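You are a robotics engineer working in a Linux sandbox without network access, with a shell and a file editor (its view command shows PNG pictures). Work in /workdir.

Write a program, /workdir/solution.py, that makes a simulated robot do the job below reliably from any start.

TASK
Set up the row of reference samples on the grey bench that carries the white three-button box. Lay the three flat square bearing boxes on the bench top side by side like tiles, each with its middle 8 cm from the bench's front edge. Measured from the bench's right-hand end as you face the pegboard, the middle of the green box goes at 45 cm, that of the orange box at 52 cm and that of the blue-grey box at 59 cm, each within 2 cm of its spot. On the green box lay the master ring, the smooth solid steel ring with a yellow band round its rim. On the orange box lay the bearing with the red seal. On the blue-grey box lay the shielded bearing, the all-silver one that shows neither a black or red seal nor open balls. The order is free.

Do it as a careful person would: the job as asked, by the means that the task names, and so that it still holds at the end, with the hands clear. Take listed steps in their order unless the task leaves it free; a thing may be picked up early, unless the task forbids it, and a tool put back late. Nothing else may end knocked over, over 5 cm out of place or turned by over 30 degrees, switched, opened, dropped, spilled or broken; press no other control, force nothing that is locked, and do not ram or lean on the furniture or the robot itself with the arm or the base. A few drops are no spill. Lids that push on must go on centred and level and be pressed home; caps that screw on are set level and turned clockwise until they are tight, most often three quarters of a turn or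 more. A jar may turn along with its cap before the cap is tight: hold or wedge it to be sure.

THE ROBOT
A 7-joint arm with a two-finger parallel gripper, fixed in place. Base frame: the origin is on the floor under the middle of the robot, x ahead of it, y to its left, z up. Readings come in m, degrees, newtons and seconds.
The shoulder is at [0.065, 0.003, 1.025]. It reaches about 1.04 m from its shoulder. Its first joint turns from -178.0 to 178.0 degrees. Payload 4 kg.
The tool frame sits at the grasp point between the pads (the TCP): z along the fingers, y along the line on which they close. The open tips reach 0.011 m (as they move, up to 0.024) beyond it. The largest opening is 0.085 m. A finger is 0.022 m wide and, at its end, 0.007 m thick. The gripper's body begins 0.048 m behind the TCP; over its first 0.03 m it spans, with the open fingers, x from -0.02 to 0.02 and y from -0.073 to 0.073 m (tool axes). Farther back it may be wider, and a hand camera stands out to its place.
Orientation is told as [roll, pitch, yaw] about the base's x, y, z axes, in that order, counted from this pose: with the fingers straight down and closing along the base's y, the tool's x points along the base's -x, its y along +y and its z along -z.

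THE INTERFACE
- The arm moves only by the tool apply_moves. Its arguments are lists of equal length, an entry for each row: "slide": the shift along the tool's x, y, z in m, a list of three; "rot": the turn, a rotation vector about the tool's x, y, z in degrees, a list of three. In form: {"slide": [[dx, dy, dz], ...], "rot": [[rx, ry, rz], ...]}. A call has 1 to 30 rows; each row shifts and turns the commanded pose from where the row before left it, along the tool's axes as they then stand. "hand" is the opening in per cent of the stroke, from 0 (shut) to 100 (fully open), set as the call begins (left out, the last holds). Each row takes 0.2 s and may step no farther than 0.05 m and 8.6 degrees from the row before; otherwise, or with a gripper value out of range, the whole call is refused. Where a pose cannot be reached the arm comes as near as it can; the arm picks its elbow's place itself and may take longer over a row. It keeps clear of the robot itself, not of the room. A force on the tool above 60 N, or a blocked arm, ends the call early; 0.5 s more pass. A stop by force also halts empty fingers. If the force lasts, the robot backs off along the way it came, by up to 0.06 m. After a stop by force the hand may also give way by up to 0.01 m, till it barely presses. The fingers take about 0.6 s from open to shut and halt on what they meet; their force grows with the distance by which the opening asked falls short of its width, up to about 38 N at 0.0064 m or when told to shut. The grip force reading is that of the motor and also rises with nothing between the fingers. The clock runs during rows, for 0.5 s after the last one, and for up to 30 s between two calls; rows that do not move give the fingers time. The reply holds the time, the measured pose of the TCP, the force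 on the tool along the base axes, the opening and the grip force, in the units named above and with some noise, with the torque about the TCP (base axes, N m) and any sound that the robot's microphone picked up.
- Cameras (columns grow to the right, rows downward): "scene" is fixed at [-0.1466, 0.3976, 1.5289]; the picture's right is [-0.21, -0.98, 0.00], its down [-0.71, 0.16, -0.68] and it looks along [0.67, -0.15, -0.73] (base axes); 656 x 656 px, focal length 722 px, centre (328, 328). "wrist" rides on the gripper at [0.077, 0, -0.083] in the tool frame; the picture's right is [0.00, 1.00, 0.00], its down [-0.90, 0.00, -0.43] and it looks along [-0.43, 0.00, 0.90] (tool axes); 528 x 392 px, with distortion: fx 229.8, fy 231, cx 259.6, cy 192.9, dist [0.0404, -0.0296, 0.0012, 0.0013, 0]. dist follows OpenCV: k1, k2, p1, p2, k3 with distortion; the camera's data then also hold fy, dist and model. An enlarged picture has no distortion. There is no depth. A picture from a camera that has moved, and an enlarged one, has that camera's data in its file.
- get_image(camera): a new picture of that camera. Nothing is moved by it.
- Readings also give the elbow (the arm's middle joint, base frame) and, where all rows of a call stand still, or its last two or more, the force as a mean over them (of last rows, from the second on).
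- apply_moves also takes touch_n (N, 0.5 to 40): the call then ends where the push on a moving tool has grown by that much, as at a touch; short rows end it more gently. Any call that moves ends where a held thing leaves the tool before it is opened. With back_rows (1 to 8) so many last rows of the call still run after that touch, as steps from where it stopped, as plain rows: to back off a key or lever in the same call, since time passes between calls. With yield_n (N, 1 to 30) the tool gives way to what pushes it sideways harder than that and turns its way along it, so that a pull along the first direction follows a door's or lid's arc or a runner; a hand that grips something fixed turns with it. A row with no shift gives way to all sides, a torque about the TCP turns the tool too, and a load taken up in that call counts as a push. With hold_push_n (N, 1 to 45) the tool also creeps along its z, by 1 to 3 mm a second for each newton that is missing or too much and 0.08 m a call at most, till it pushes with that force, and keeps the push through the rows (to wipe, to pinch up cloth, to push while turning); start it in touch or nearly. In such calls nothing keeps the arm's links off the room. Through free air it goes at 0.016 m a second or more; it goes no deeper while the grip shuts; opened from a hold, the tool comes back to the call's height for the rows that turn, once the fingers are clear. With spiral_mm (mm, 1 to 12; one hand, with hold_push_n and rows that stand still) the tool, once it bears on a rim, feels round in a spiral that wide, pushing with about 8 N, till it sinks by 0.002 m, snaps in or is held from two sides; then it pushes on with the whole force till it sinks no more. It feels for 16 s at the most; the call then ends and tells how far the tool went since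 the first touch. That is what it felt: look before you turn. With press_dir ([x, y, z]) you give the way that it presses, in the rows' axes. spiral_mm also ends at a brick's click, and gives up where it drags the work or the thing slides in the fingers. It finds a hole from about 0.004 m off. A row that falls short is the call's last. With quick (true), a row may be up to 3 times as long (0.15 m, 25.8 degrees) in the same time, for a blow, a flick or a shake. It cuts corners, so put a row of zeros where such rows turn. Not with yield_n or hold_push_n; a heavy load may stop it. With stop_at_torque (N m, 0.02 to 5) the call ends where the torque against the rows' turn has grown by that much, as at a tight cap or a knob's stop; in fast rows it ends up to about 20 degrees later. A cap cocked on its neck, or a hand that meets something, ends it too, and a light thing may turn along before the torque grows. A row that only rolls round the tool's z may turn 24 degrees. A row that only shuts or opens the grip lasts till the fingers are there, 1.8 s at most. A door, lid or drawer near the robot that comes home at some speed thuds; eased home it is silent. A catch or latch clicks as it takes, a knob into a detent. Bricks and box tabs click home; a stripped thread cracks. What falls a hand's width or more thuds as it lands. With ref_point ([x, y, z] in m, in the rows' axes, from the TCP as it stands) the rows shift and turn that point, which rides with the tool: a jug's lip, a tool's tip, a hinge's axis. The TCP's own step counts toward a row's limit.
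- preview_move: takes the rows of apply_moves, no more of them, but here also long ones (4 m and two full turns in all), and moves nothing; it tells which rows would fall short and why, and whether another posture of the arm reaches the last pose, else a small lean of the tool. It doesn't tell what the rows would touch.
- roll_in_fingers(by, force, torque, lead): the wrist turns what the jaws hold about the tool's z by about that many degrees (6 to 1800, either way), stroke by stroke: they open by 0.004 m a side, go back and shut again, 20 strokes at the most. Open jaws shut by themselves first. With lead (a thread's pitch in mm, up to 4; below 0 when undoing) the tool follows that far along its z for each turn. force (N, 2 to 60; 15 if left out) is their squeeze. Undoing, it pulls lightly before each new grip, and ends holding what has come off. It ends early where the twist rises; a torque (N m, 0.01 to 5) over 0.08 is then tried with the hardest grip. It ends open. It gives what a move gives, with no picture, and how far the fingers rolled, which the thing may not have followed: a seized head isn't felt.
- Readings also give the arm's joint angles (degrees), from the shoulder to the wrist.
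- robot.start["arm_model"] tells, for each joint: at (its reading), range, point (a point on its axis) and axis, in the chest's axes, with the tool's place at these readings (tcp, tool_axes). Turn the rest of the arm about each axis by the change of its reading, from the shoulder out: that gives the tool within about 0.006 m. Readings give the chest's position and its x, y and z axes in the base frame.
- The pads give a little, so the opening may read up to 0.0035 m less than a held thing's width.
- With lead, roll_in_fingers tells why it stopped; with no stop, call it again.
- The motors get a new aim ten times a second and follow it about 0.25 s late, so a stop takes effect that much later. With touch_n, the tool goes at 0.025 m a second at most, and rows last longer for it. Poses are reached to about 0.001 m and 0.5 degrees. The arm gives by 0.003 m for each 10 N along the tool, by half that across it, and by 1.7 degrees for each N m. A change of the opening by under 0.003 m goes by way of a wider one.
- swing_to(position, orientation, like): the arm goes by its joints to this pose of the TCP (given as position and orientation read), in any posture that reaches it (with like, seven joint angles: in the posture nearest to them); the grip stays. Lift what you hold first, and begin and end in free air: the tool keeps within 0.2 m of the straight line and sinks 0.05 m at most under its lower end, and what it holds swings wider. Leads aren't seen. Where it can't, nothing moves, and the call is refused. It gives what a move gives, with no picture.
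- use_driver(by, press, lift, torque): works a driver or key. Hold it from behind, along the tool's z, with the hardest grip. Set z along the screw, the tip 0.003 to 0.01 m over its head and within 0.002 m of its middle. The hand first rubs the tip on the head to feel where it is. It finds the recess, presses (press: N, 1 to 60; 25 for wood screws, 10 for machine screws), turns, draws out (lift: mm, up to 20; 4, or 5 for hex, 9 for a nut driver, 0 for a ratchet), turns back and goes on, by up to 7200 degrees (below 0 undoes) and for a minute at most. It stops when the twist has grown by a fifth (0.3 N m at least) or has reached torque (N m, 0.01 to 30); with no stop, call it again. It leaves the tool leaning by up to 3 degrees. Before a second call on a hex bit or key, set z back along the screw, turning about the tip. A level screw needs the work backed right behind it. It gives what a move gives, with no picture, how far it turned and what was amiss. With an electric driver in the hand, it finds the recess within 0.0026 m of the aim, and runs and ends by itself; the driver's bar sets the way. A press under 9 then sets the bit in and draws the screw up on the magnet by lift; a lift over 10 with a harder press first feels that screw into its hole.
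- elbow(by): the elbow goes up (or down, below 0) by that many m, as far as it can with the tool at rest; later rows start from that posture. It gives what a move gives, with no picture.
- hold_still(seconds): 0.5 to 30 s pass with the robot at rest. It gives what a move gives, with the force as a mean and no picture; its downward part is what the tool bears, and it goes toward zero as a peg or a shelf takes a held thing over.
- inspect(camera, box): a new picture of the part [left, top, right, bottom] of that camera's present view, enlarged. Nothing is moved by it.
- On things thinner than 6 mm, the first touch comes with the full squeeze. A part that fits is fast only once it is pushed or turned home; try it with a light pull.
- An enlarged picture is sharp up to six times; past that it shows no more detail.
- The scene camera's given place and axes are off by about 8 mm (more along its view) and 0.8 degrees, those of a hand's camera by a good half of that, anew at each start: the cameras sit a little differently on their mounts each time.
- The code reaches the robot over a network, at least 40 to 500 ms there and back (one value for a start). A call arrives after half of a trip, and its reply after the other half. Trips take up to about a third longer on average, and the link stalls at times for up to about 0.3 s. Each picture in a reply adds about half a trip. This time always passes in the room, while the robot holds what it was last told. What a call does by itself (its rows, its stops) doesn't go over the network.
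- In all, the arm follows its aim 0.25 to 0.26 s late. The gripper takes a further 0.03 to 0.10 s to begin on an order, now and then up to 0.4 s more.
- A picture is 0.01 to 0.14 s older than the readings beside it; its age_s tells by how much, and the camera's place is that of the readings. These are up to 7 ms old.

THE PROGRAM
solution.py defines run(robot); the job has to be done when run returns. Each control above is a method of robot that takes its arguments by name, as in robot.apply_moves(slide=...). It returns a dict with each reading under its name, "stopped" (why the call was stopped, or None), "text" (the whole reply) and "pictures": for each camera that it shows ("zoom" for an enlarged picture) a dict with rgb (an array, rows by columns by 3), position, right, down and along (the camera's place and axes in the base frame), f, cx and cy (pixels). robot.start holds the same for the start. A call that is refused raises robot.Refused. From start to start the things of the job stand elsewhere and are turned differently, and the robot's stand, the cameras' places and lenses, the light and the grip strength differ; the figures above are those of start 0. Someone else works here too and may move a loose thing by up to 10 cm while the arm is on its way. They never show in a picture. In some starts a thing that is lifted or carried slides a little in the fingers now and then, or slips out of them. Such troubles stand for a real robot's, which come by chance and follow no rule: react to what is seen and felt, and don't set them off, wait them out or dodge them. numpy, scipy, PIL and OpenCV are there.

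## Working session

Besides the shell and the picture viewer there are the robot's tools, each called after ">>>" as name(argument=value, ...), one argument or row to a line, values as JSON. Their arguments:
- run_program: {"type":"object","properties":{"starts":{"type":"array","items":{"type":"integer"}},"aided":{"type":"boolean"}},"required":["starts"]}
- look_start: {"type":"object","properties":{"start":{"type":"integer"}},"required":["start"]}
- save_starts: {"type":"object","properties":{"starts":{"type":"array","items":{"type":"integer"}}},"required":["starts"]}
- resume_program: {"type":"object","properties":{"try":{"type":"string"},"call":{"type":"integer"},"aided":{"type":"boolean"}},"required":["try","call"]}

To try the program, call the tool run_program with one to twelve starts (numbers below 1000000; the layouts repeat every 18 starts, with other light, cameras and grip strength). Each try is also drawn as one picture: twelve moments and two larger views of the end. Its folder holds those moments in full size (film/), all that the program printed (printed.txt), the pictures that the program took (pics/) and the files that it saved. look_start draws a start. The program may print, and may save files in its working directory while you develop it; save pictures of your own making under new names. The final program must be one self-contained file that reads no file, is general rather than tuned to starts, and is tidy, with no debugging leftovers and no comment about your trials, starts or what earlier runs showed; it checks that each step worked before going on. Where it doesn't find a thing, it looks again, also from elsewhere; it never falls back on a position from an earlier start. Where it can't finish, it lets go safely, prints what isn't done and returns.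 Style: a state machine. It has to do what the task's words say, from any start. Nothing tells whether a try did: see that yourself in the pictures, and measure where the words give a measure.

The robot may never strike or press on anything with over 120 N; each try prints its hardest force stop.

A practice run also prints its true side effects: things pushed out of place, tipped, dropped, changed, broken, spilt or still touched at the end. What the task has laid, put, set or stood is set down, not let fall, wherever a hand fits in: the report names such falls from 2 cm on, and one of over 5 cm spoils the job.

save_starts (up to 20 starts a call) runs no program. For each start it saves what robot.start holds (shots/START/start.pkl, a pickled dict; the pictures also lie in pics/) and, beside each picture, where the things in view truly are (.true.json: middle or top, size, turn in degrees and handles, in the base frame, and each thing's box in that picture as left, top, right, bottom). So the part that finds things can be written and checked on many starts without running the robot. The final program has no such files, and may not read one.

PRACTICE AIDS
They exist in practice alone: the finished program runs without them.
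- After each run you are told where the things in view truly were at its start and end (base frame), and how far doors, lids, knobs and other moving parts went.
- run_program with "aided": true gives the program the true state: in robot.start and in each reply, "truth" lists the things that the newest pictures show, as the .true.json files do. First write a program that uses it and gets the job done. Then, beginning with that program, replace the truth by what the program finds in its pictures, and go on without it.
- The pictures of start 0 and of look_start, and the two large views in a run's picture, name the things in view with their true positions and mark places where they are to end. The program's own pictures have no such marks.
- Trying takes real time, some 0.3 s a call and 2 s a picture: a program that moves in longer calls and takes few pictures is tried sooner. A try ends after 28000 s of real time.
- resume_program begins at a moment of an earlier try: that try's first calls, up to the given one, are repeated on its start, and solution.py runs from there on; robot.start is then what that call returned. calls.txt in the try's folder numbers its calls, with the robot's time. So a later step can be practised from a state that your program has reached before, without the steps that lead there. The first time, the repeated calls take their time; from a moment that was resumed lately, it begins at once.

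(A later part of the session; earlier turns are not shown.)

```bash
cd /workdir && ls -la . src runs && cat src/a_head.py src/b_camera.py
```

```text
.:
total 108
drwxr-xr-x  8 agent agent  4096 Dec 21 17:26 .
drwxr-xr-x 22 root  root   4096 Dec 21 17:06 ..
-rw-r--r--  1 agent agent  2366 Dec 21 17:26 collect.py
-rw-r--r--  1 agent agent 17042 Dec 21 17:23 core.py
-rw-r--r--  1 agent agent   650 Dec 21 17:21 dev.py
drwxr-xr-x  2 agent agent  4096 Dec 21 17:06 pics
drwxr-xr-x 12 agent agent  4096 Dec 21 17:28 runs
drwxr-xr-x 20 agent agent  4096 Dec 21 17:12 shots
-rw-r--r--  1 agent agent 32052 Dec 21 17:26 solution.py
drwxr-xr-x  2 agent agent  4096 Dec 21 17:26 src
drwxr-xr-x  3 agent agent  4096 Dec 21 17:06 start0
-rw-r--r--  1 agent agent  1246 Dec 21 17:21 t1.py
-rw-r--r--  1 agent agent   520 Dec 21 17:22 t2.py
-rw-r--r--  1 agent agent  1963 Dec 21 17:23 t3.py
-rw-r--r--  1 agent agent  1309 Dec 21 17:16 util.py
drwxr-xr-x  2 agent agent  4096 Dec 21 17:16 view

runs:
total 48
drwxr-xr-x 12 agent agent 4096 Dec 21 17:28 .
drwxr-xr-x  8 agent agent 4096 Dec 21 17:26 ..
drwxr-xr-x  4 agent agent 4096 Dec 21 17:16 002_start0
drwxr-xr-x  4 agent agent 4096 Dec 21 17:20 003_start12
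drwxr-xr-x  4 agent agent 4096 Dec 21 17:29 004_start0
drwxr-xr-x  4 agent agent 4096 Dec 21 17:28 004_start10
drwxr-xr-x  4 agent agent 4096 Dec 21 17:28 004_start13
drwxr-xr-x  4 agent agent 4096 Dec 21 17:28 004_start15
drwxr-xr-x  4 agent agent 4096 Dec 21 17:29 004_start17
drwxr-xr-x  4 agent agent 4096 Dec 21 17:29 004_start2
drwxr-xr-x  4 agent agent 4096 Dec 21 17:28 004_start4
drwxr-xr-x  4 agent agent 4096 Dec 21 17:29 004_start7

src:
total 44
drwxr-xr-x 2 agent agent 4096 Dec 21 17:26 .
drwxr-xr-x 8 agent agent 4096 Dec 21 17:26 ..
-rw-r--r-- 1 agent agent 1879 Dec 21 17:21 a_head.py
-rw-r--r-- 1 agent agent 7643 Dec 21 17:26 b_camera.py
-rw-r--r-- 1 agent agent 7506 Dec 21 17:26 c_boxes.py
-rw-r--r-- 1 agent agent 3205 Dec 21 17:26 d_rings.py
-rw-r--r-- 1 agent agent 3135 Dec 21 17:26 e_bench.py
-rw-r--r-- 1 agent agent 6318 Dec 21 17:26 g_arm.py
"""Lays three bearing boxes in a row on the bench and puts its sample on each of them.

The hand's camera is calibrated first, then the bench's edges and the things are measured with
it. A state machine moves one thing at a time, looks before each grasp and after each release,
and plans anew from what it sees. Lengths are in metres; angles are in radians unless named.
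"""
import itertools
from dataclasses import dataclass, field

import cv2
import numpy as np
from scipy import ndimage
from scipy.optimize import least_squares
from scipy.spatial.transform import Rotation

# The job: each box's distance from the right-hand end, and the sample that goes on it.
FROM_END = {"green": 0.45, "orange": 0.52, "blue-grey": 0.59}
FROM_FRONT = 0.08
BOX_UNDER = {"master": "green", "red": "orange", "shielded": "blue-grey"}

# The things: width and height.
BOXES = {"green": (0.068, 0.022), "orange": (0.068, 0.022), "blue-grey": (0.058, 0.021)}
RINGS = ("master", "red", "shielded", "black", "open")
RING_RADIUS, BORE_RADIUS, RING_HEIGHT = 0.031, 0.015, 0.016

# The hand.
STROKE = 0.085
UP = np.array([0.0, 0.0, 1.0])
FINGERS_DOWN = np.diag([-1.0, 1.0, -1.0])


def tip_reach(opening):
    """How far the finger tips stand out beyond the TCP at an opening."""
    return float(np.interp(opening, [0.0, 0.030, 0.052, 0.059, 0.0685, 0.0766, STROKE],
                           [0.0239, 0.0236, 0.0205, 0.0192, 0.0166, 0.0143, 0.011]))


def heading(angle):
    return np.array([np.cos(angle), np.sin(angle), 0.0])


def wrap(angle, period=2 * np.pi):
    return (angle + period / 2) % period - period / 2


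def at_height(point, z):
    return np.array([point[0], point[1], z])


def apart(a, b):
    """The level distance between two points."""
    return float(np.hypot(a[0] - b[0], a[1] - b[1]))


def corners(xs, ys, zs):
    return np.array(list(itertools.product(xs, ys, zs)))


# ------------------------------------------------------------------------------------ cameras

@dataclass
class Grid:
    """A level raster seen from above: columns run along `angle`, rows a quarter turn left of it."""
    centre: np.ndarray
    half: float
    step: float
    angle: float = 0.0

    @property
    def middle(self):
        return int(round(self.half / self.step))

    def point(self, column, row):
        x = (np.asarray(column, float)[..., None] - self.middle) * self.step
        y = (np.asarray(row, float)[..., None] - self.middle) * self.step
        return self.centre + x * heading(self.angle) + y * heading(self.angle + np.pi / 2)

    def points(self):
        index = np.arange(2 * self.middle + 1)
        return self.point(*np.meshgrid(index, index))

    def cell(self, points):
        """The columns and rows of points."""
        offset = (points - self.centre) / self.step
        return (offset @ heading(self.angle) + self.middle,
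                offset @ heading(self.angle + np.pi / 2) + self.middle)


class View:
    """A picture with its camera. `mount` holds the camera's shift and turn off its given place."""

    def __init__(self, picture, mount=None, tool=None):
        self.rgb = np.ascontiguousarray(picture["rgb"], np.float32)
        self.given_axes = np.array([picture[k] for k in ("right", "down", "along")], float)
        self.given_place = np.array(picture["position"], float)
        self.focal = np.array([picture["f"], picture.get("fy") or picture["f"]], float)
        self.centre = np.array([picture["cx"], picture["cy"]], float) - 0.5
        self.distortion = picture.get("dist")
        self.mount = np.zeros(6) if mount is None else mount
        self.tool = tool

    def pose(self, mount=None):
        mount = self.mount if mount is None else mount
        return (self.given_place + mount[:3] @ self.given_axes,
                Rotation.from_rotvec(mount[3:]).as_matrix() @ self.given_axes)

    @property
    def place(self):
        return self.pose()[0]

    def project(self, points, distorted=True):
        """Pixels of points; far outside the picture for those that the lens does not take in."""
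        place, axes = self.pose()
        local = (points - place) @ axes.T
        depth = np.maximum(local[..., 2], 1e-3)
        x, y = local[..., 0] / depth, local[..., 1] / depth
        if distorted and self.distortion is not None:
            k1, k2, p1, p2, k3 = self.distortion
            r2 = x * x + y * y
            gain = np.where(r2 < 2.5, 1 + r2 * (k1 + r2 * (k2 + r2 * k3)), 100.0)
            x, y = (x * gain + 2 * p1 * x * y + p2 * (r2 + 2 * x * x),
                    y * gain + 2 * p2 * x * y + p1 * (r2 + 2 * y * y))
        return np.clip(np.stack([x, y], -1) * self.focal + self.centre, -3e4, 3e4)

    def sample(self, points, step):
        """The colours at a 2-D array of points `step` apart, and which of them are in view."""
        pixels = self.project(points).astype(np.float32)
        middle = points[points.shape[0] // 2, points.shape[1] // 2]
        stride = step * self.focal[0] / np.linalg.norm(middle - self.place)
        rgb = cv2.GaussianBlur(self.rgb, (0, 0), 0.4 * stride) if stride > 1.3 else self.rgb
        colours = cv2.remap(rgb, pixels, None, cv2.INTER_CUBIC, borderMode=cv2.BORDER_REPLICATE)
        return colours, cv2.remap(self._clear_of_hand(), pixels, None, cv2.INTER_NEAREST) > 0

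    def plan(self, grid):
        """The picture as seen from straight above on a grid."""
        return self.sample(grid.points(), grid.step)

    def slide_to(self, point, z):
        """The point at height z on the line of sight through `point`."""
        place = self.place
        return place + (point - place) * (z - place[2]) / (point[..., 2:] - place[2])

    def _clear_of_hand(self):
        clear = np.ones(self.rgb.shape[:2], np.uint8)
        if self.tool is None:
            return clear
        position, axes, opening = self.tool
        inner, tip = opening / 2, tip_reach(opening)
        finger = corners((-0.012, 0.013), (inner - 0.001, inner + 0.012), (tip - 0.04, tip + 0.002))
        knuckle = np.vstack([corners((-0.02, 0.021), (inner - 0.002, inner + 0.03), (tip - 0.04,)),
                             corners((-0.02, 0.021), (0.002, 0.08), (-0.085,))])
        palm = corners((-0.02, 0.021), (-0.03, 0.03), (-0.085, -0.05))
        for part, side in itertools.product((finger, knuckle, palm), (1, -1)):
            pixels = self.project(position + (part * [1, side, 1]) @ axes.T, distorted=False)
            cv2.fillConvexPoly(clear, cv2.convexHull(pixels.astype(np.int32)), 0)
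        return clear


def grey(rgb):
    return rgb.mean(axis=-1)


def match_features(views, grid):
    """For pairs of views, the points on the grid at which they show the same features."""
    sift, found, pairs = cv2.SIFT_create(contrastThreshold=0.015), [], []
    for view in views:
        rgb, seen = view.plan(grid)
        inside = cv2.erode(seen.astype(np.uint8), np.ones((9, 9), np.uint8))
        spots, words = sift.detectAndCompute(np.clip(grey(rgb), 0, 255).astype(np.uint8), inside)
        pixels = np.array([spot.pt for spot in spots]).reshape(-1, 2) - 0.25
        found.append((grid.point(*pixels.T), words))
    for i, j in itertools.combinations(range(len(views)), 2):
        (first, first_words), (second, second_words) = found[i], found[j]
        if min(len(first), len(second)) < 2:
            continue
        matches = cv2.BFMatcher().knnMatch(first_words, second_words, k=2)
        index = np.array([(a.queryIdx, a.trainIdx) for a, b in matches
                          if a.distance < 0.75 * b.distance], int).reshape(-1, 2)
        first, second = first[index[:, 0]], second[index[:, 1]]
        near = np.linalg.norm(first - second, axis=1) < 0.05
        pairs.append((views[i], first[near], views[j], second[near]))
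    return pairs


def cross_rays(place_a, rays_a, place_b, rays_b):
    """Where pairs of rays pass closest, and the angle by which they miss each other."""
    normal = np.cross(rays_a, rays_b)
    square = np.maximum((normal * normal).sum(-1), 1e-12)
    base = place_b - place_a
    way_a = rays_a * ((np.cross(base, rays_b) * normal).sum(-1) / square)[..., None]
    way_b = rays_b * ((np.cross(base, rays_a) * normal).sum(-1) / square)[..., None]
    distance = np.hypot(np.linalg.norm(way_a, axis=-1), np.linalg.norm(way_b, axis=-1))
    return ((place_a + way_a + place_b + way_b) / 2,
            normal @ base / np.sqrt(square) / np.maximum(distance, 0.05))


def calibrate_mount(views, grid):
    """The mount that makes the views' lines of sight meet, and the number of features that do."""
    def sights(view, points):
        place, axes = view.pose()
        return (points - place) @ axes.T

    pairs = [(a, sights(a, p), b, sights(b, q)) for a, p, b, q in match_features(views, grid)]
    spread = np.array([0.006, 0.006, 0.012, 0.01, 0.01, 0.01])

    def misses(mount):
        angles = [np.zeros(0)]
        for a, rays_a, b, rays_b in pairs:
            (place_a, axes_a), (place_b, axes_b) = a.pose(mount), b.pose(mount)
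            angles.append(cross_rays(place_a, rays_a @ axes_a, place_b, rays_b @ axes_b)[1])
        return np.concatenate(angles)

    def residuals(mount, scale):
        ratio = misses(mount) / scale
        return np.concatenate([np.sign(ratio) * np.sqrt(np.log1p(ratio ** 2)), mount / spread])

    mount = np.zeros(6)
    for scale in (0.02, 0.004, 0.0012):
        mount = least_squares(residuals, mount, x_scale=spread, args=(scale,)).x
    return mount, int((np.abs(misses(mount)) < 0.0015).sum())
```

```bash
cd /workdir && cat src/c_boxes.py src/d_rings.py
```

```text
# -------------------------------------------------------------------------------------- boxes

@dataclass
class Sighting:
    """A box or ring as one view shows it. `odds` holds the evidence for each name it may have."""
    top: np.ndarray
    angle: float
    quality: float
    odds: dict

    @property
    def name(self):
        return max(self.odds, key=self.odds.get)


# The print on a box's top, in shares of its width: half width, from, to, whiteness.
BOX_PRINT = ((0.5, -0.5, 0.5, 0.2), (0.4, 0.27, 0.39, 0.55), (0.5, -0.43, 0.17, 1.0),
             (0.37, 0.02, 0.09, 0.65), (0.28, -0.215, -0.03, 0.45), (0.34, -0.335, -0.27, 0.85),
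             (0.14, -0.5, -0.37, 0.75))
# The edges of its white label, as pairs of ends.
LABEL_EDGES = np.array([[(-0.45, 0.17), (0, 0.17)], [(0, 0.17), (0.45, 0.17)],
                        [(-0.45, -0.43), (-0.18, -0.43)], [(0.18, -0.43), (0.45, -0.43)],
                        [(-0.5, -0.39), (-0.5, -0.13)], [(-0.5, -0.13), (-0.5, 0.13)],
                        [(0.5, -0.39), (0.5, -0.13)], [(0.5, -0.13), (0.5, 0.13)]])
# The hue of its band, in the plane of red against green and blue against both.
BAND_HUES = {"green": np.radians(166), "orange": np.radians(-49), "blue-grey": np.radians(117)}


def box_template(width, step):
    half = int(round(0.5 * width / step)) + 1
    fine = (np.arange(4 * (2 * half + 1)) + 0.5) / 4 - half - 0.5
    x, y = np.meshgrid(fine * step / width, fine * step / width)
    image = np.full(x.shape, 0.5, np.float32)
    for side, low, high, whiteness in BOX_PRINT:
        image[(np.abs(x) < side) & (y > low) & (y < high)] = whiteness
    image = cv2.resize(image, None, fx=0.25, fy=0.25, interpolation=cv2.INTER_AREA)
    return cv2.GaussianBlur(image, (0, 0), 0.6)


def print_match(image, template):
    """How well each place of an image matches both a box's whole top and the text on its label."""
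    size = len(template)
    low, high, side = int(round(0.15 * size)), int(round(0.61 * size)), int(round(0.1 * size))
    whole = cv2.matchTemplate(image, template, cv2.TM_CCOEFF_NORMED)
    text = cv2.matchTemplate(image, template[low:high, side:size - side], cv2.TM_CCOEFF_NORMED)
    return np.minimum(whole, text[low:low + whole.shape[0], side:side + whole.shape[1]])


def peaks(score, distance, least, most=12):
    """The highest local maxima of a raster, as (row, column)."""
    crest = (score >= ndimage.maximum_filter(score, 2 * int(distance) + 1)) & (score > least)
    return sorted(zip(*np.nonzero(crest)), key=lambda cell: -score[cell])[:most]


def box_candidates(view, centre, half):
    """Places at the height of `centre` that look like a box's top: (score, top, angle, width)."""
    step, found = 0.0025, []
    templates = {width: box_template(width, step) for width, _ in BOXES.values()}
    grid = Grid(centre, half + 0.04, step)
    rgb, seen = view.plan(grid)
    white = rgb.min(axis=-1)
    white = np.where(seen, white, np.median(white)).astype(np.float32)
    for angle in np.radians(np.arange(0, 360, 10)):
        turned = Grid(centre, grid.half, step, angle)
        columns, rows = grid.cell(turned.points())
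        image = cv2.remap(white, columns.astype(np.float32), rows.astype(np.float32),
                          cv2.INTER_LINEAR, borderMode=cv2.BORDER_REPLICATE)
        for width, template in templates.items():
            score, rim = print_match(image, template), len(template) // 2
            found += [(score[row, column], turned.point(column + rim, row + rim), angle, width)
                      for row, column in peaks(score, 8, 0.45)]
    best = []
    for candidate in sorted(found, key=lambda c: -c[0]):
        if all(apart(candidate[1], other[1]) > 0.035 for other in best):
            best.append(candidate)
    return best[:6]


def climb(score, start, steps, rounds):
    """Pattern search for a maximum of `score`; the steps halve from round to round."""
    best, steps = np.array(start, float), np.array(steps, float)
    moves = np.array(list(itertools.product((0, -1, 1), repeat=len(best))))
    for _ in range(rounds):
        for _ in range(8):
            trials = best + moves * steps
            choice = int(np.argmax(score(trials)))
            best = trials[choice]
            if choice == 0:
                break
        steps /= 2
    return best


def colours_at(image, grid, x, y):
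    """The colours of a grid's image at offsets from its centre, along its own axes."""
    shape = (len(x), -1)
    columns, rows = ((v / grid.step + grid.middle).reshape(shape).astype(np.float32) for v in (x, y))
    found = cv2.remap(image, columns, rows, cv2.INTER_LINEAR, borderMode=cv2.BORDER_REPLICATE)
    return found.reshape(x.shape + image.shape[2:])


def top_from_scale(view, point, scale):
    """The true place of a face that appears `scale` times its size when taken to be at `point`."""
    return view.place + (point - view.place) / scale


def fit_box(view, top, angle, width):
    """Fits the edges of the label near a guess, and reads the box's colour."""
    grid = Grid(top, 0.055, 0.0005, angle)
    rgb, _ = view.plan(grid)
    share = np.linspace(0, 1, 7)[:, None]
    spots = width * (LABEL_EDGES[:, None, 0] * (1 - share) + LABEL_EDGES[:, None, 1] * share)
    spots = spots[..., 0] + 1j * spots[..., 1]
    inward = np.array([-1j, -1j, 1j, 1j, 1, 1, -1, -1])[:, None]

    def placed(fits, points):
        x, y, turn, scale = fits.T[..., None, None]
        return x + 1j * y + points * scale * np.exp(1j * turn)

    def contrast(fits, gap):
        inner, outer = (placed(fits, spots + side * gap * inward) for side in (1, -1))
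        step = colours_at(image, grid, inner.real, inner.imag) - colours_at(image, grid, outer.real, outer.imag)
        step = step.mean(axis=2)
        size = np.linalg.norm(step, axis=-1) * np.where(step.sum(axis=-1) > 0, 1.0, 0.3)
        return np.sqrt(size + 10).sum(axis=1) * (np.abs(fits[:, 3] - 1) < 0.25)

    fit = (0, 0, 0, 1)
    for gap, steps, rounds in ((0.002, (0.0015, 0.0015, 0.05, 0.04), 2), (0.0006, (0.0005, 0.0005, 0.016, 0.012), 3)):
        image = cv2.GaussianBlur(rgb, (0, 0), 0.7 * gap / grid.step)
        fit = climb(lambda fits: contrast(fits, gap), fit, steps, rounds)
    point = grid.point(*(fit[:2] / grid.step + grid.middle))
    return read_box(view, point, angle + fit[2], width * fit[3])


def read_box(view, point, angle, size):
    """The sighting of a box whose top appears `size` wide at `point`."""
    rgb, seen = view.plan(Grid(point, size * 16 / 30, size / 30, angle))
    template = box_template(size, size / 30)
    whiteness = cv2.GaussianBlur(rgb.min(axis=-1), (0, 0), 0.5)
    quality = float(print_match(whiteness, template)[0, 0] * seen.mean())
    white = np.percentile(rgb[5:20, 3:-3], 80, axis=(0, 1))
    red, green, blue = np.median(rgb[[23, 29], 3:-3], axis=(0, 1)) / np.maximum(white, 1)
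    tint = np.array([red - green, blue - (red + green) / 2])
    hue = np.arctan2(tint[1], tint[0])
    odds = {name: -abs(wrap(hue - known)) for name, known in BAND_HUES.items()}
    top = top_from_scale(view, point, size / BOXES[max(odds, key=odds.get)][0])
    return Sighting(top, angle, quality if np.hypot(*tint) > 0.025 else 0.0, odds)


def find_boxes(view, centre, half):
    """The boxes in a view, with their tops near the height of `centre`."""
    sightings = [fit_box(view, *candidate[1:]) for candidate in box_candidates(view, centre, half)]
    return [sighting for sighting in sightings if sighting.quality > 0.62]


# -------------------------------------------------------------------------------------- rings

# The circles on a bearing's face: bore, the two edges of the seal, and rim.
FACE_CIRCLES = np.array([0.0152, 0.0203, 0.0257, 0.0306])
ROUND = np.exp(2j * np.pi * np.arange(72) / 72)


def slopes(rgb, blur):
    """The squared slope of the log colours, as a complex number with twice its direction."""
    image = np.log(np.maximum(cv2.GaussianBlur(rgb, (0, 0), blur), 0) + 25)
    slope = cv2.Sobel(image, cv2.CV_32F, 1, 0) / 8 + 1j * cv2.Sobel(image, cv2.CV_32F, 0, 1) / 8
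    return (slope ** 2).mean(axis=-1)


def ring_candidates(view, centre, half):
    """Places at the height of `centre` with round edges about them and a hole in the middle."""
    grid = Grid(centre, half + 0.035, 0.0015)
    rgb, seen = view.plan(grid)
    edges = slopes(rgb, 0.7)
    edges = edges / (np.abs(edges) + 0.03 ** 2) * seen
    offset = Grid(np.zeros(3), 0.036, grid.step).points() @ [1, 1j, 0]

    def roundness(inner, outer):
        band = (np.abs(offset) >= inner) & (np.abs(offset) <= outer)
        kernel = band * np.exp(2j * np.angle(offset)) / band.sum()
        return sum(cv2.filter2D(part(edges).astype(np.float32), -1, part(kernel).astype(np.float32))
                   for part in (np.real, np.imag))

    score = 0.4 * roundness(0.0135, 0.017) + 0.2 * roundness(0.019, 0.027) + 0.4 * roundness(0.029, 0.0325)
    return [grid.point(column, row) for row, column in peaks(score, 22, 0.3, most=8)]


def fit_ring(view, top):
    """Fits the circles of a ring's face near a guess, and reads which ring it is."""
    grid = Grid(top, 0.05, 0.0005)
    rgb, _ = view.plan(grid)
    edges = slopes(rgb, 1.0)
    edges = edges / (np.abs(edges) + 0.03 ** 2)
    edges = np.dstack([edges.real, edges.imag]).astype(np.float32)
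    weights = np.array([1.0, 0.6, 0.6, 1.0])

    def roundness(fits):
        x, y, scale = fits.T[..., None, None]
        spots = x + 1j * y + scale * FACE_CIRCLES[:, None] * ROUND
        radial = ((colours_at(image, grid, spots.real, spots.imag) @ [1, -1j]) * ROUND ** 2).real
        return radial.mean(axis=2) @ weights * (np.abs(fits[:, 2] - 1) < 0.25)

    image = cv2.GaussianBlur(edges, (0, 0), 1.5)
    shifts = np.linspace(-0.004, 0.004, 7)
    trials = corners(shifts, shifts, np.linspace(0.85, 1.15, 11))
    fit = climb(roundness, trials[np.argmax(roundness(trials))], (0.0006, 0.0006, 0.015), 4)
    return read_ring(view, grid.point(*(fit[:2] / grid.step + grid.middle)), fit[2])


def read_ring(view, point, scale):
    """The sighting of a ring whose face appears at `point`, `scale` times its size."""
    radii = np.arange(0, 0.0405, 0.0005)
    spots = scale * radii[:, None] * ROUND
    rgb, seen = view.sample(point + np.dstack([spots.real, spots.imag, np.zeros(spots.shape)]), 0.0005)
    sighting = Sighting(top_from_scale(view, point, scale), 0.0, 0.0, {"master": 0})
    sighting.polar, sighting.seen = rgb, seen
    return sighting


def find_rings(view, centre, half):
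    """The rings in a view, with their faces near the height of `centre`."""
    sightings = [fit_ring(view, top) for top in ring_candidates(view, centre, half)]
    return sightings
```

```bash
cd /workdir && cat src/e_bench.py src/g_arm.py collect.py dev.py util.py
```

```text
# -------------------------------------------------------------------------------------- bench

@dataclass
class Bench:
    """The bench top: a point of its front edge (at last its right-hand end) and the way back."""
    corner: np.ndarray
    back: float

    def point(self, from_end, from_front, height=0.0):
        from_end, from_front = np.asarray(from_end)[..., None], np.asarray(from_front)[..., None]
        return (self.corner + from_end * heading(self.back + np.pi / 2)
                + from_front * heading(self.back) + height * UP)

    def from_end(self, point):
        return (point - self.corner) @ heading(self.back + np.pi / 2)

    def from_front(self, point):
        return (point - self.corner) @ heading(self.back)


def edge_points(view, grid):
    """The points of a grid at which a view shows an edge, and twice the angle of its normal."""
    rgb, seen = view.plan(grid)
    squared = slopes(rgb, 1.0)
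    slope = np.sqrt(squared) * 10000
    edges = cv2.Canny(slope.real.astype(np.int16), slope.imag.astype(np.int16), 100, 200, L2gradient=True)
    rows, columns = np.nonzero((edges > 0) & ndimage.binary_erosion(seen, iterations=5))
    return grid.point(columns, rows), np.angle(squared[rows, columns]) + 2 * grid.angle


def find_front_edge(views, grid, things):
    """The longest straight edge between the robot and the things on which the views agree."""
    points, doubled = map(np.concatenate, zip(*(edge_points(view, grid) for view in views)))

    def facing(back):
        return points[np.cos(doubled - 2 * back) > np.cos(0.3)]

    lines = []
    for back in np.radians(np.arange(0, 360, 0.5)):
        nearest = min(thing @ heading(back) for thing in things) - 0.025
        if nearest > 0.15:
            votes, bins = np.histogram(facing(back) @ heading(back), np.arange(0.1, nearest, 0.002))
            votes = np.convolve(votes, np.ones(3), "same")
            lines.append((votes.max(), back, bins[np.argmax(votes)] + 0.001))
    if not lines:
        return None
    _, back, distance = max(lines)
    for band in (0.005, 0.003, 0.002):
        near = facing(back)
        near = near[np.abs(near @ heading(back) - distance) < band]
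        if len(near) * grid.step < 0.4:
            return None
        middle = near.mean(axis=0)
        normal = np.linalg.eigh(np.cov(near[:, :2].T))[1][:, 0]
        back += wrap(np.arctan2(normal[1], normal[0]) - back, np.pi)
        distance = middle @ heading(back)
    return Bench(middle, back)


def find_right_end(view, bench):
    """Where the first line across the bench's front strip lies to the right of the camera."""
    step = 0.001
    along = bench.from_end(view.place) + np.arange(0.1, -0.4, -step)
    rgb, seen = view.sample(bench.point(*np.meshgrid(along, np.arange(0.012, 0.15, step))), step)
    across = np.sqrt(np.maximum(slopes(rgb, 1.2).real, 0))
    seen = ndimage.binary_erosion(seen, iterations=4, border_value=1)
    line = np.percentile(across * seen, 35, axis=0)
    found = np.nonzero((line > 0.012) & (line >= ndimage.maximum_filter1d(line, 9)))[0]
    return float(along[found[0]]) if len(found) else None


# ---------------------------------------------------------------------------------------- arm

@dataclass
class Pose:
    """The TCP's place, the heading of the camera's side, and the fingers' lean toward that side."""
    position: np.ndarray
    facing: float
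    lean: float = 0.0

    @property
    def axes(self):
        return (Rotation.from_rotvec((self.facing - np.pi) * UP).as_matrix() @ FINGERS_DOWN
                @ Rotation.from_rotvec([0, self.lean, 0]).as_matrix())

    def at(self, position):
        return Pose(np.array(position, float), self.facing, self.lean)

    def at_height(self, z):
        return self.at(at_height(self.position, z))

    def toward(self, other, share):
        return Pose(self.position + share * (other.position - self.position),
                    self.facing + share * (other.facing - self.facing),
                    self.lean + share * (other.lean - self.lean))


class Arm:
    """The robot's controls, in terms of poses."""
    WRIST_TURN = np.radians(155)

    def __init__(self, robot):
        self.robot, self.reading = robot, robot.start
        self.mount = np.zeros(6)
        model = robot.start["arm_model"]
        shoulder, elbow, wrist = (np.array(model["point"][joint]) for joint in (1, 3, 5))
        self.shoulder = at_height(model["point"][0], shoulder[2]) + robot.start["chest position"]
        self.span = np.linalg.norm(elbow - shoulder) + np.linalg.norm(wrist - elbow) - 0.02
        self.hand_length = np.linalg.norm(model["tcp"] - wrist)

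    @property
    def position(self):
        return np.array(self.reading["position"], float)

    @property
    def axes(self):
        return Rotation.from_euler("xyz", self.reading["orientation"], degrees=True).as_matrix() @ FINGERS_DOWN

    @property
    def width(self):
        return self.reading["width"]

    @property
    def pose(self):
        axes = self.axes
        expected = self.bearing(self.position) + np.radians(self.reading["joint angles"][6])
        facing = expected + wrap(np.arctan2(axes[1, 1], axes[0, 1]) + np.pi / 2 - expected)
        return Pose(self.position, facing, float(np.arcsin(axes[:, 2] @ heading(facing))))

    def bearing(self, point):
        return float(np.arctan2(point[1] - self.shoulder[1], point[0] - self.shoulder[0]))

    def facing_at(self, point, facing):
        """A heading, counted so that the wrist gets there from its middle position."""
        return self.bearing(point) + wrap(facing - self.bearing(point))

    def reaches(self, pose):
        wrist = pose.position - self.hand_length * pose.axes[:, 2]
        return (np.linalg.norm(wrist - self.shoulder) < self.span and apart(wrist, self.shoulder) > 0.22
                and abs(pose.facing - self.bearing(wrist)) < self.WRIST_TURN)

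    def within_reach(self, pose):
        """The pose, drawn in toward the shoulder as far as need be."""
        while not self.reaches(pose) and apart(pose.position, self.shoulder) > 0.35:
            pose = pose.at(pose.position - 0.005 * heading(self.bearing(pose.position)))
        return pose

    def move(self, goal, speed=0.2, touch=None, opening=None):
        """Goes straight to a pose; tells why it was stopped, or None."""
        start, axes = self.pose, self.axes
        turn = np.hypot(goal.facing - start.facing, goal.lean - start.lean)
        rows = max(np.linalg.norm(goal.position - start.position) / (0.2 * speed),
                   turn / np.radians(min(7.5, 50 * speed + 2)))
        pace = np.ones(int(rows) + 1)
        if touch is None and rows > 1:
            pace = np.concatenate([[0.25, 0.6], pace[1:], [0.6, 0.25], [0.0]])
        slides, turns, position = [], [], start.position
        for share in np.cumsum(pace) / pace.sum():
            pose = start.toward(goal, share)
            slides.append((axes.T @ (pose.position - position)).tolist())
            turns.append(Rotation.from_matrix(axes.T @ pose.axes).as_rotvec(degrees=True).tolist())
            position, axes = pose.position, pose.axes
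        options = {} if touch is None else {"touch_n": touch}
        if opening is not None:
            options["hand"] = float(np.clip(100 * opening / STROKE, 0, 100))
        for first in range(0, len(slides), 30):
            self.reading = self.robot.apply_moves(slide=slides[first:first + 30],
                                                  rot=turns[first:first + 30], **options)
            if self.reading["stopped"]:
                break
        return self.reading["stopped"]

    def settle(self, goal):
        """Takes out what a move has left over."""
        for _ in range(2):
            if np.linalg.norm(self.position - goal.position) > 0.0008 or abs(self.pose.facing - goal.facing) > 0.006:
                self.move(goal, speed=0.05)

    def swing(self, goal):
        """Goes to a pose by the joints, and ends with the elbow up."""
        turn = Rotation.from_matrix(goal.axes @ FINGERS_DOWN).as_euler("xyz", degrees=True)
        bearing = self.bearing(goal.position)
        like = [np.degrees(bearing), 20, 0, 80, 0, 80, np.degrees(goal.facing - bearing)]
        self.reading = self.robot.swing_to(position=goal.position.tolist(), orientation=turn.tolist(), like=like)

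    def grip(self, opening):
        still = [[0.0, 0.0, 0.0]] * 3
        self.reading = self.robot.apply_moves(slide=still, rot=still,
                                              hand=float(np.clip(100 * opening / STROKE, 0, 100)))

    def look(self):
        picture = self.robot.get_image(camera="wrist")["pictures"]["wrist"]
        return View(picture, self.mount, (self.position, self.axes, self.width))

    def look_closely(self, view, point, half):
        """An enlarged picture of what lies within `half` of a point in the present view."""
        pixels = view.project(point + corners((-half, half), (-half, half), (0,)))
        size = view.rgb.shape[1::-1]
        box = np.concatenate([np.clip(pixels.min(axis=0), 0, np.subtract(size, 40)),
                              np.clip(pixels.max(axis=0), 40, size)])
        picture = self.robot.inspect(camera="wrist", box=[int(edge) for edge in box])["pictures"]["zoom"]
        return View(picture, self.mount, view.tool)

    def look_at_scene(self):
        return View(self.robot.get_image(camera="scene")["pictures"]["scene"])


import pickle
def run(robot):
    arm=Arm(robot);log=[]
    t=robot.start['truth'];t=t['things'] if isinstance(t,dict) else t
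    b=[x for x in t if x['name']=='width bench top'][0]
    back=np.radians(b['yaw']+90)
    bench=Bench(np.array(b['top'])+heading(back-np.pi/2)*(b['size'][0]/2+.038)-heading(back)*(b['size'][1]/2+.038),back)
    boxes=[np.array(x['centre']) for x in t if x['name']=='bearing box']
    def L(tag):
        v=arm.look();log.append((tag,v));return v
    c=np.mean(boxes,0);az=arm.bearing(c);z=.8
    arm.move(arm.pose.at_height(z+.33))
    for k,(side,turn) in enumerate(((0,0),(.09,1.4),(-.07,-1.4))):
        p=arm.within_reach(Pose(at_height(c,z+.33)+side*heading(az+np.pi/2)-.04*heading(az),az+turn))
        if k==0: arm.swing(p)
        else: arm.move(p)
        print(arm.reading['joint angles'],arm.reading['elbow']);L('high')
    s0=bench.from_end(c)
    for s,d,f in ((s0+.03,.22,-np.pi/2),(s0-.05,.25,0),(s0-.1,.25,np.pi/2),(.33,.1,0),(.18,.1,0),(.12,.1,0)):
        p=arm.within_reach(Pose(bench.point(s,d,.17),back+f));arm.move(p)
        print(arm.reading['joint angles'],arm.reading['elbow']);L('low')
    rings={x['name']:np.array(x['centre']) for x in t if 'ring' in x['name'] and 'inner' not in x['name'] and 'box' not in x['name']}
    sh=rings['shielded bearing']
    rings['open bearing']=bench.point(bench.from_end(sh)+.075,bench.from_front(sh)-.045,.008)
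    rings['black sealed bearing']=bench.point(bench.from_end(sh)+.16,bench.from_front(sh)-.045,.008)
    print(rings)
    for n,fs in (('red sealed bearing',(0,)),('shielded bearing',(0,np.pi/2)),('open bearing',(np.pi/2,-np.pi/2)),('black sealed bearing',(-np.pi/2,)),('width master ring',(-np.pi/2,))):
        for f in fs:
            q=at_height(rings[n],z+.1)
            if n=='width master ring': q=q-.035*heading(back+np.pi/2)
            p=arm.within_reach(Pose(q,back+f,-.25 if n=='width master ring' else 0));arm.move(p)
            v=L('hover '+n);log.append(('zoom '+n,arm.look_closely(v,at_height(rings[n],.816),.045)))
    arm.move(arm.pose.at(bench.point(.6,.15,.2)))
    print(arm.reading['joint angles'],arm.reading['elbow'])
    print(robot.elbow(by=.05)['text'])
    pickle.dump({'views':[(tag,{**v.__dict__,'rgb':v.rgb.astype(np.uint8)}) for tag,v in log],'rings':rings,'boxes':boxes,'bench':(bench.corner,bench.back)},open('data.pkl','wb'))
import sys,glob,os
sys.path.insert(0,'/workdir')
from util import *
src=''.join(open(f).read() for f in sorted(glob.glob('/workdir/src/[a-y]_*.py')))
open('/workdir/core.py','w').write(src)
from core import *
import core
def show(name,ims,n=3):
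    cv2.imwrite(f'/workdir/view/{name}.png',grid([np.clip(i,0,255).astype(np.uint8)[:,:,::-1] if i.ndim==3 else cv2.cvtColor(np.clip(i,0,255).astype(np.uint8),cv2.COLOR_GRAY2BGR) for i in ims],n))
def tool_of(p,off=(0.077,0,-0.083),w=.085):
    A=np.array([p['right'],p['down'],p['along']]);C=np.array([[0,1,0],[-.9026,0,-.4305],[-.4305,0,.9026]])
    R=A.T@C
    return p['position']-R@np.array(off),R,w
import pickle,numpy as np,json,cv2
def load(s):
    return pickle.load(open(f'/workdir/shots/{s}/start.pkl','rb'))
def truth(s):
    return json.load(open(f'/workdir/shots/{s}/pics/000_scene.true.json'))['things']
def bench(t):
    b=[x for x in t if x['name']=='width bench top'][0]
    a=np.radians(b['yaw']);u=np.array([np.cos(a),np.sin(a),0]);v=np.array([-np.sin(a),np.cos(a),0])
    c=np.array(b['top'])+u*b['size'][0]/2-v*b['size'][1]/2
    return c,u,v
def proj(p,X):
    R=np.array([p['right'],p['down'],p['along']]);q=(X-np.array(p['position']))@R.T
    x=q[...,0]/q[...,2];y=q[...,1]/q[...,2]
    if p.get('dist') is not None:
        k1,k2,p1,p2,k3=p['dist'];r2=x*x+y*y;g=1+k1*r2+k2*r2*r2+k3*r2**3
        x,y=x*g+2*p1*x*y+p2*(r2+2*x*x),y*g+p1*(r2+2*y*y)+2*p2*x*y
    return np.stack([p['f']*x+p['cx'],p.get('fy',p['f'])*y+p['cy']],-1)
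def pic(path):
    p=json.load(open(path+'.json'));p={k:(np.array(v) if isinstance(v,list) else v) for k,v in p.items()}
    p['rgb']=cv2.imread(path+'.png')[:,:,::-1].copy();return p
def grid(ims,n):
    h=max(i.shape[0] for i in ims);w=max(i.shape[1] for i in ims)
    ims=[cv2.copyMakeBorder(i,0,h-i.shape[0],0,w-i.shape[1],0) for i in ims]
    while len(ims)%n: ims.append(ims[0]*0)
    return np.vstack([np.hstack(ims[i:i+n]) for i in range(0,len(ims),n)])
```

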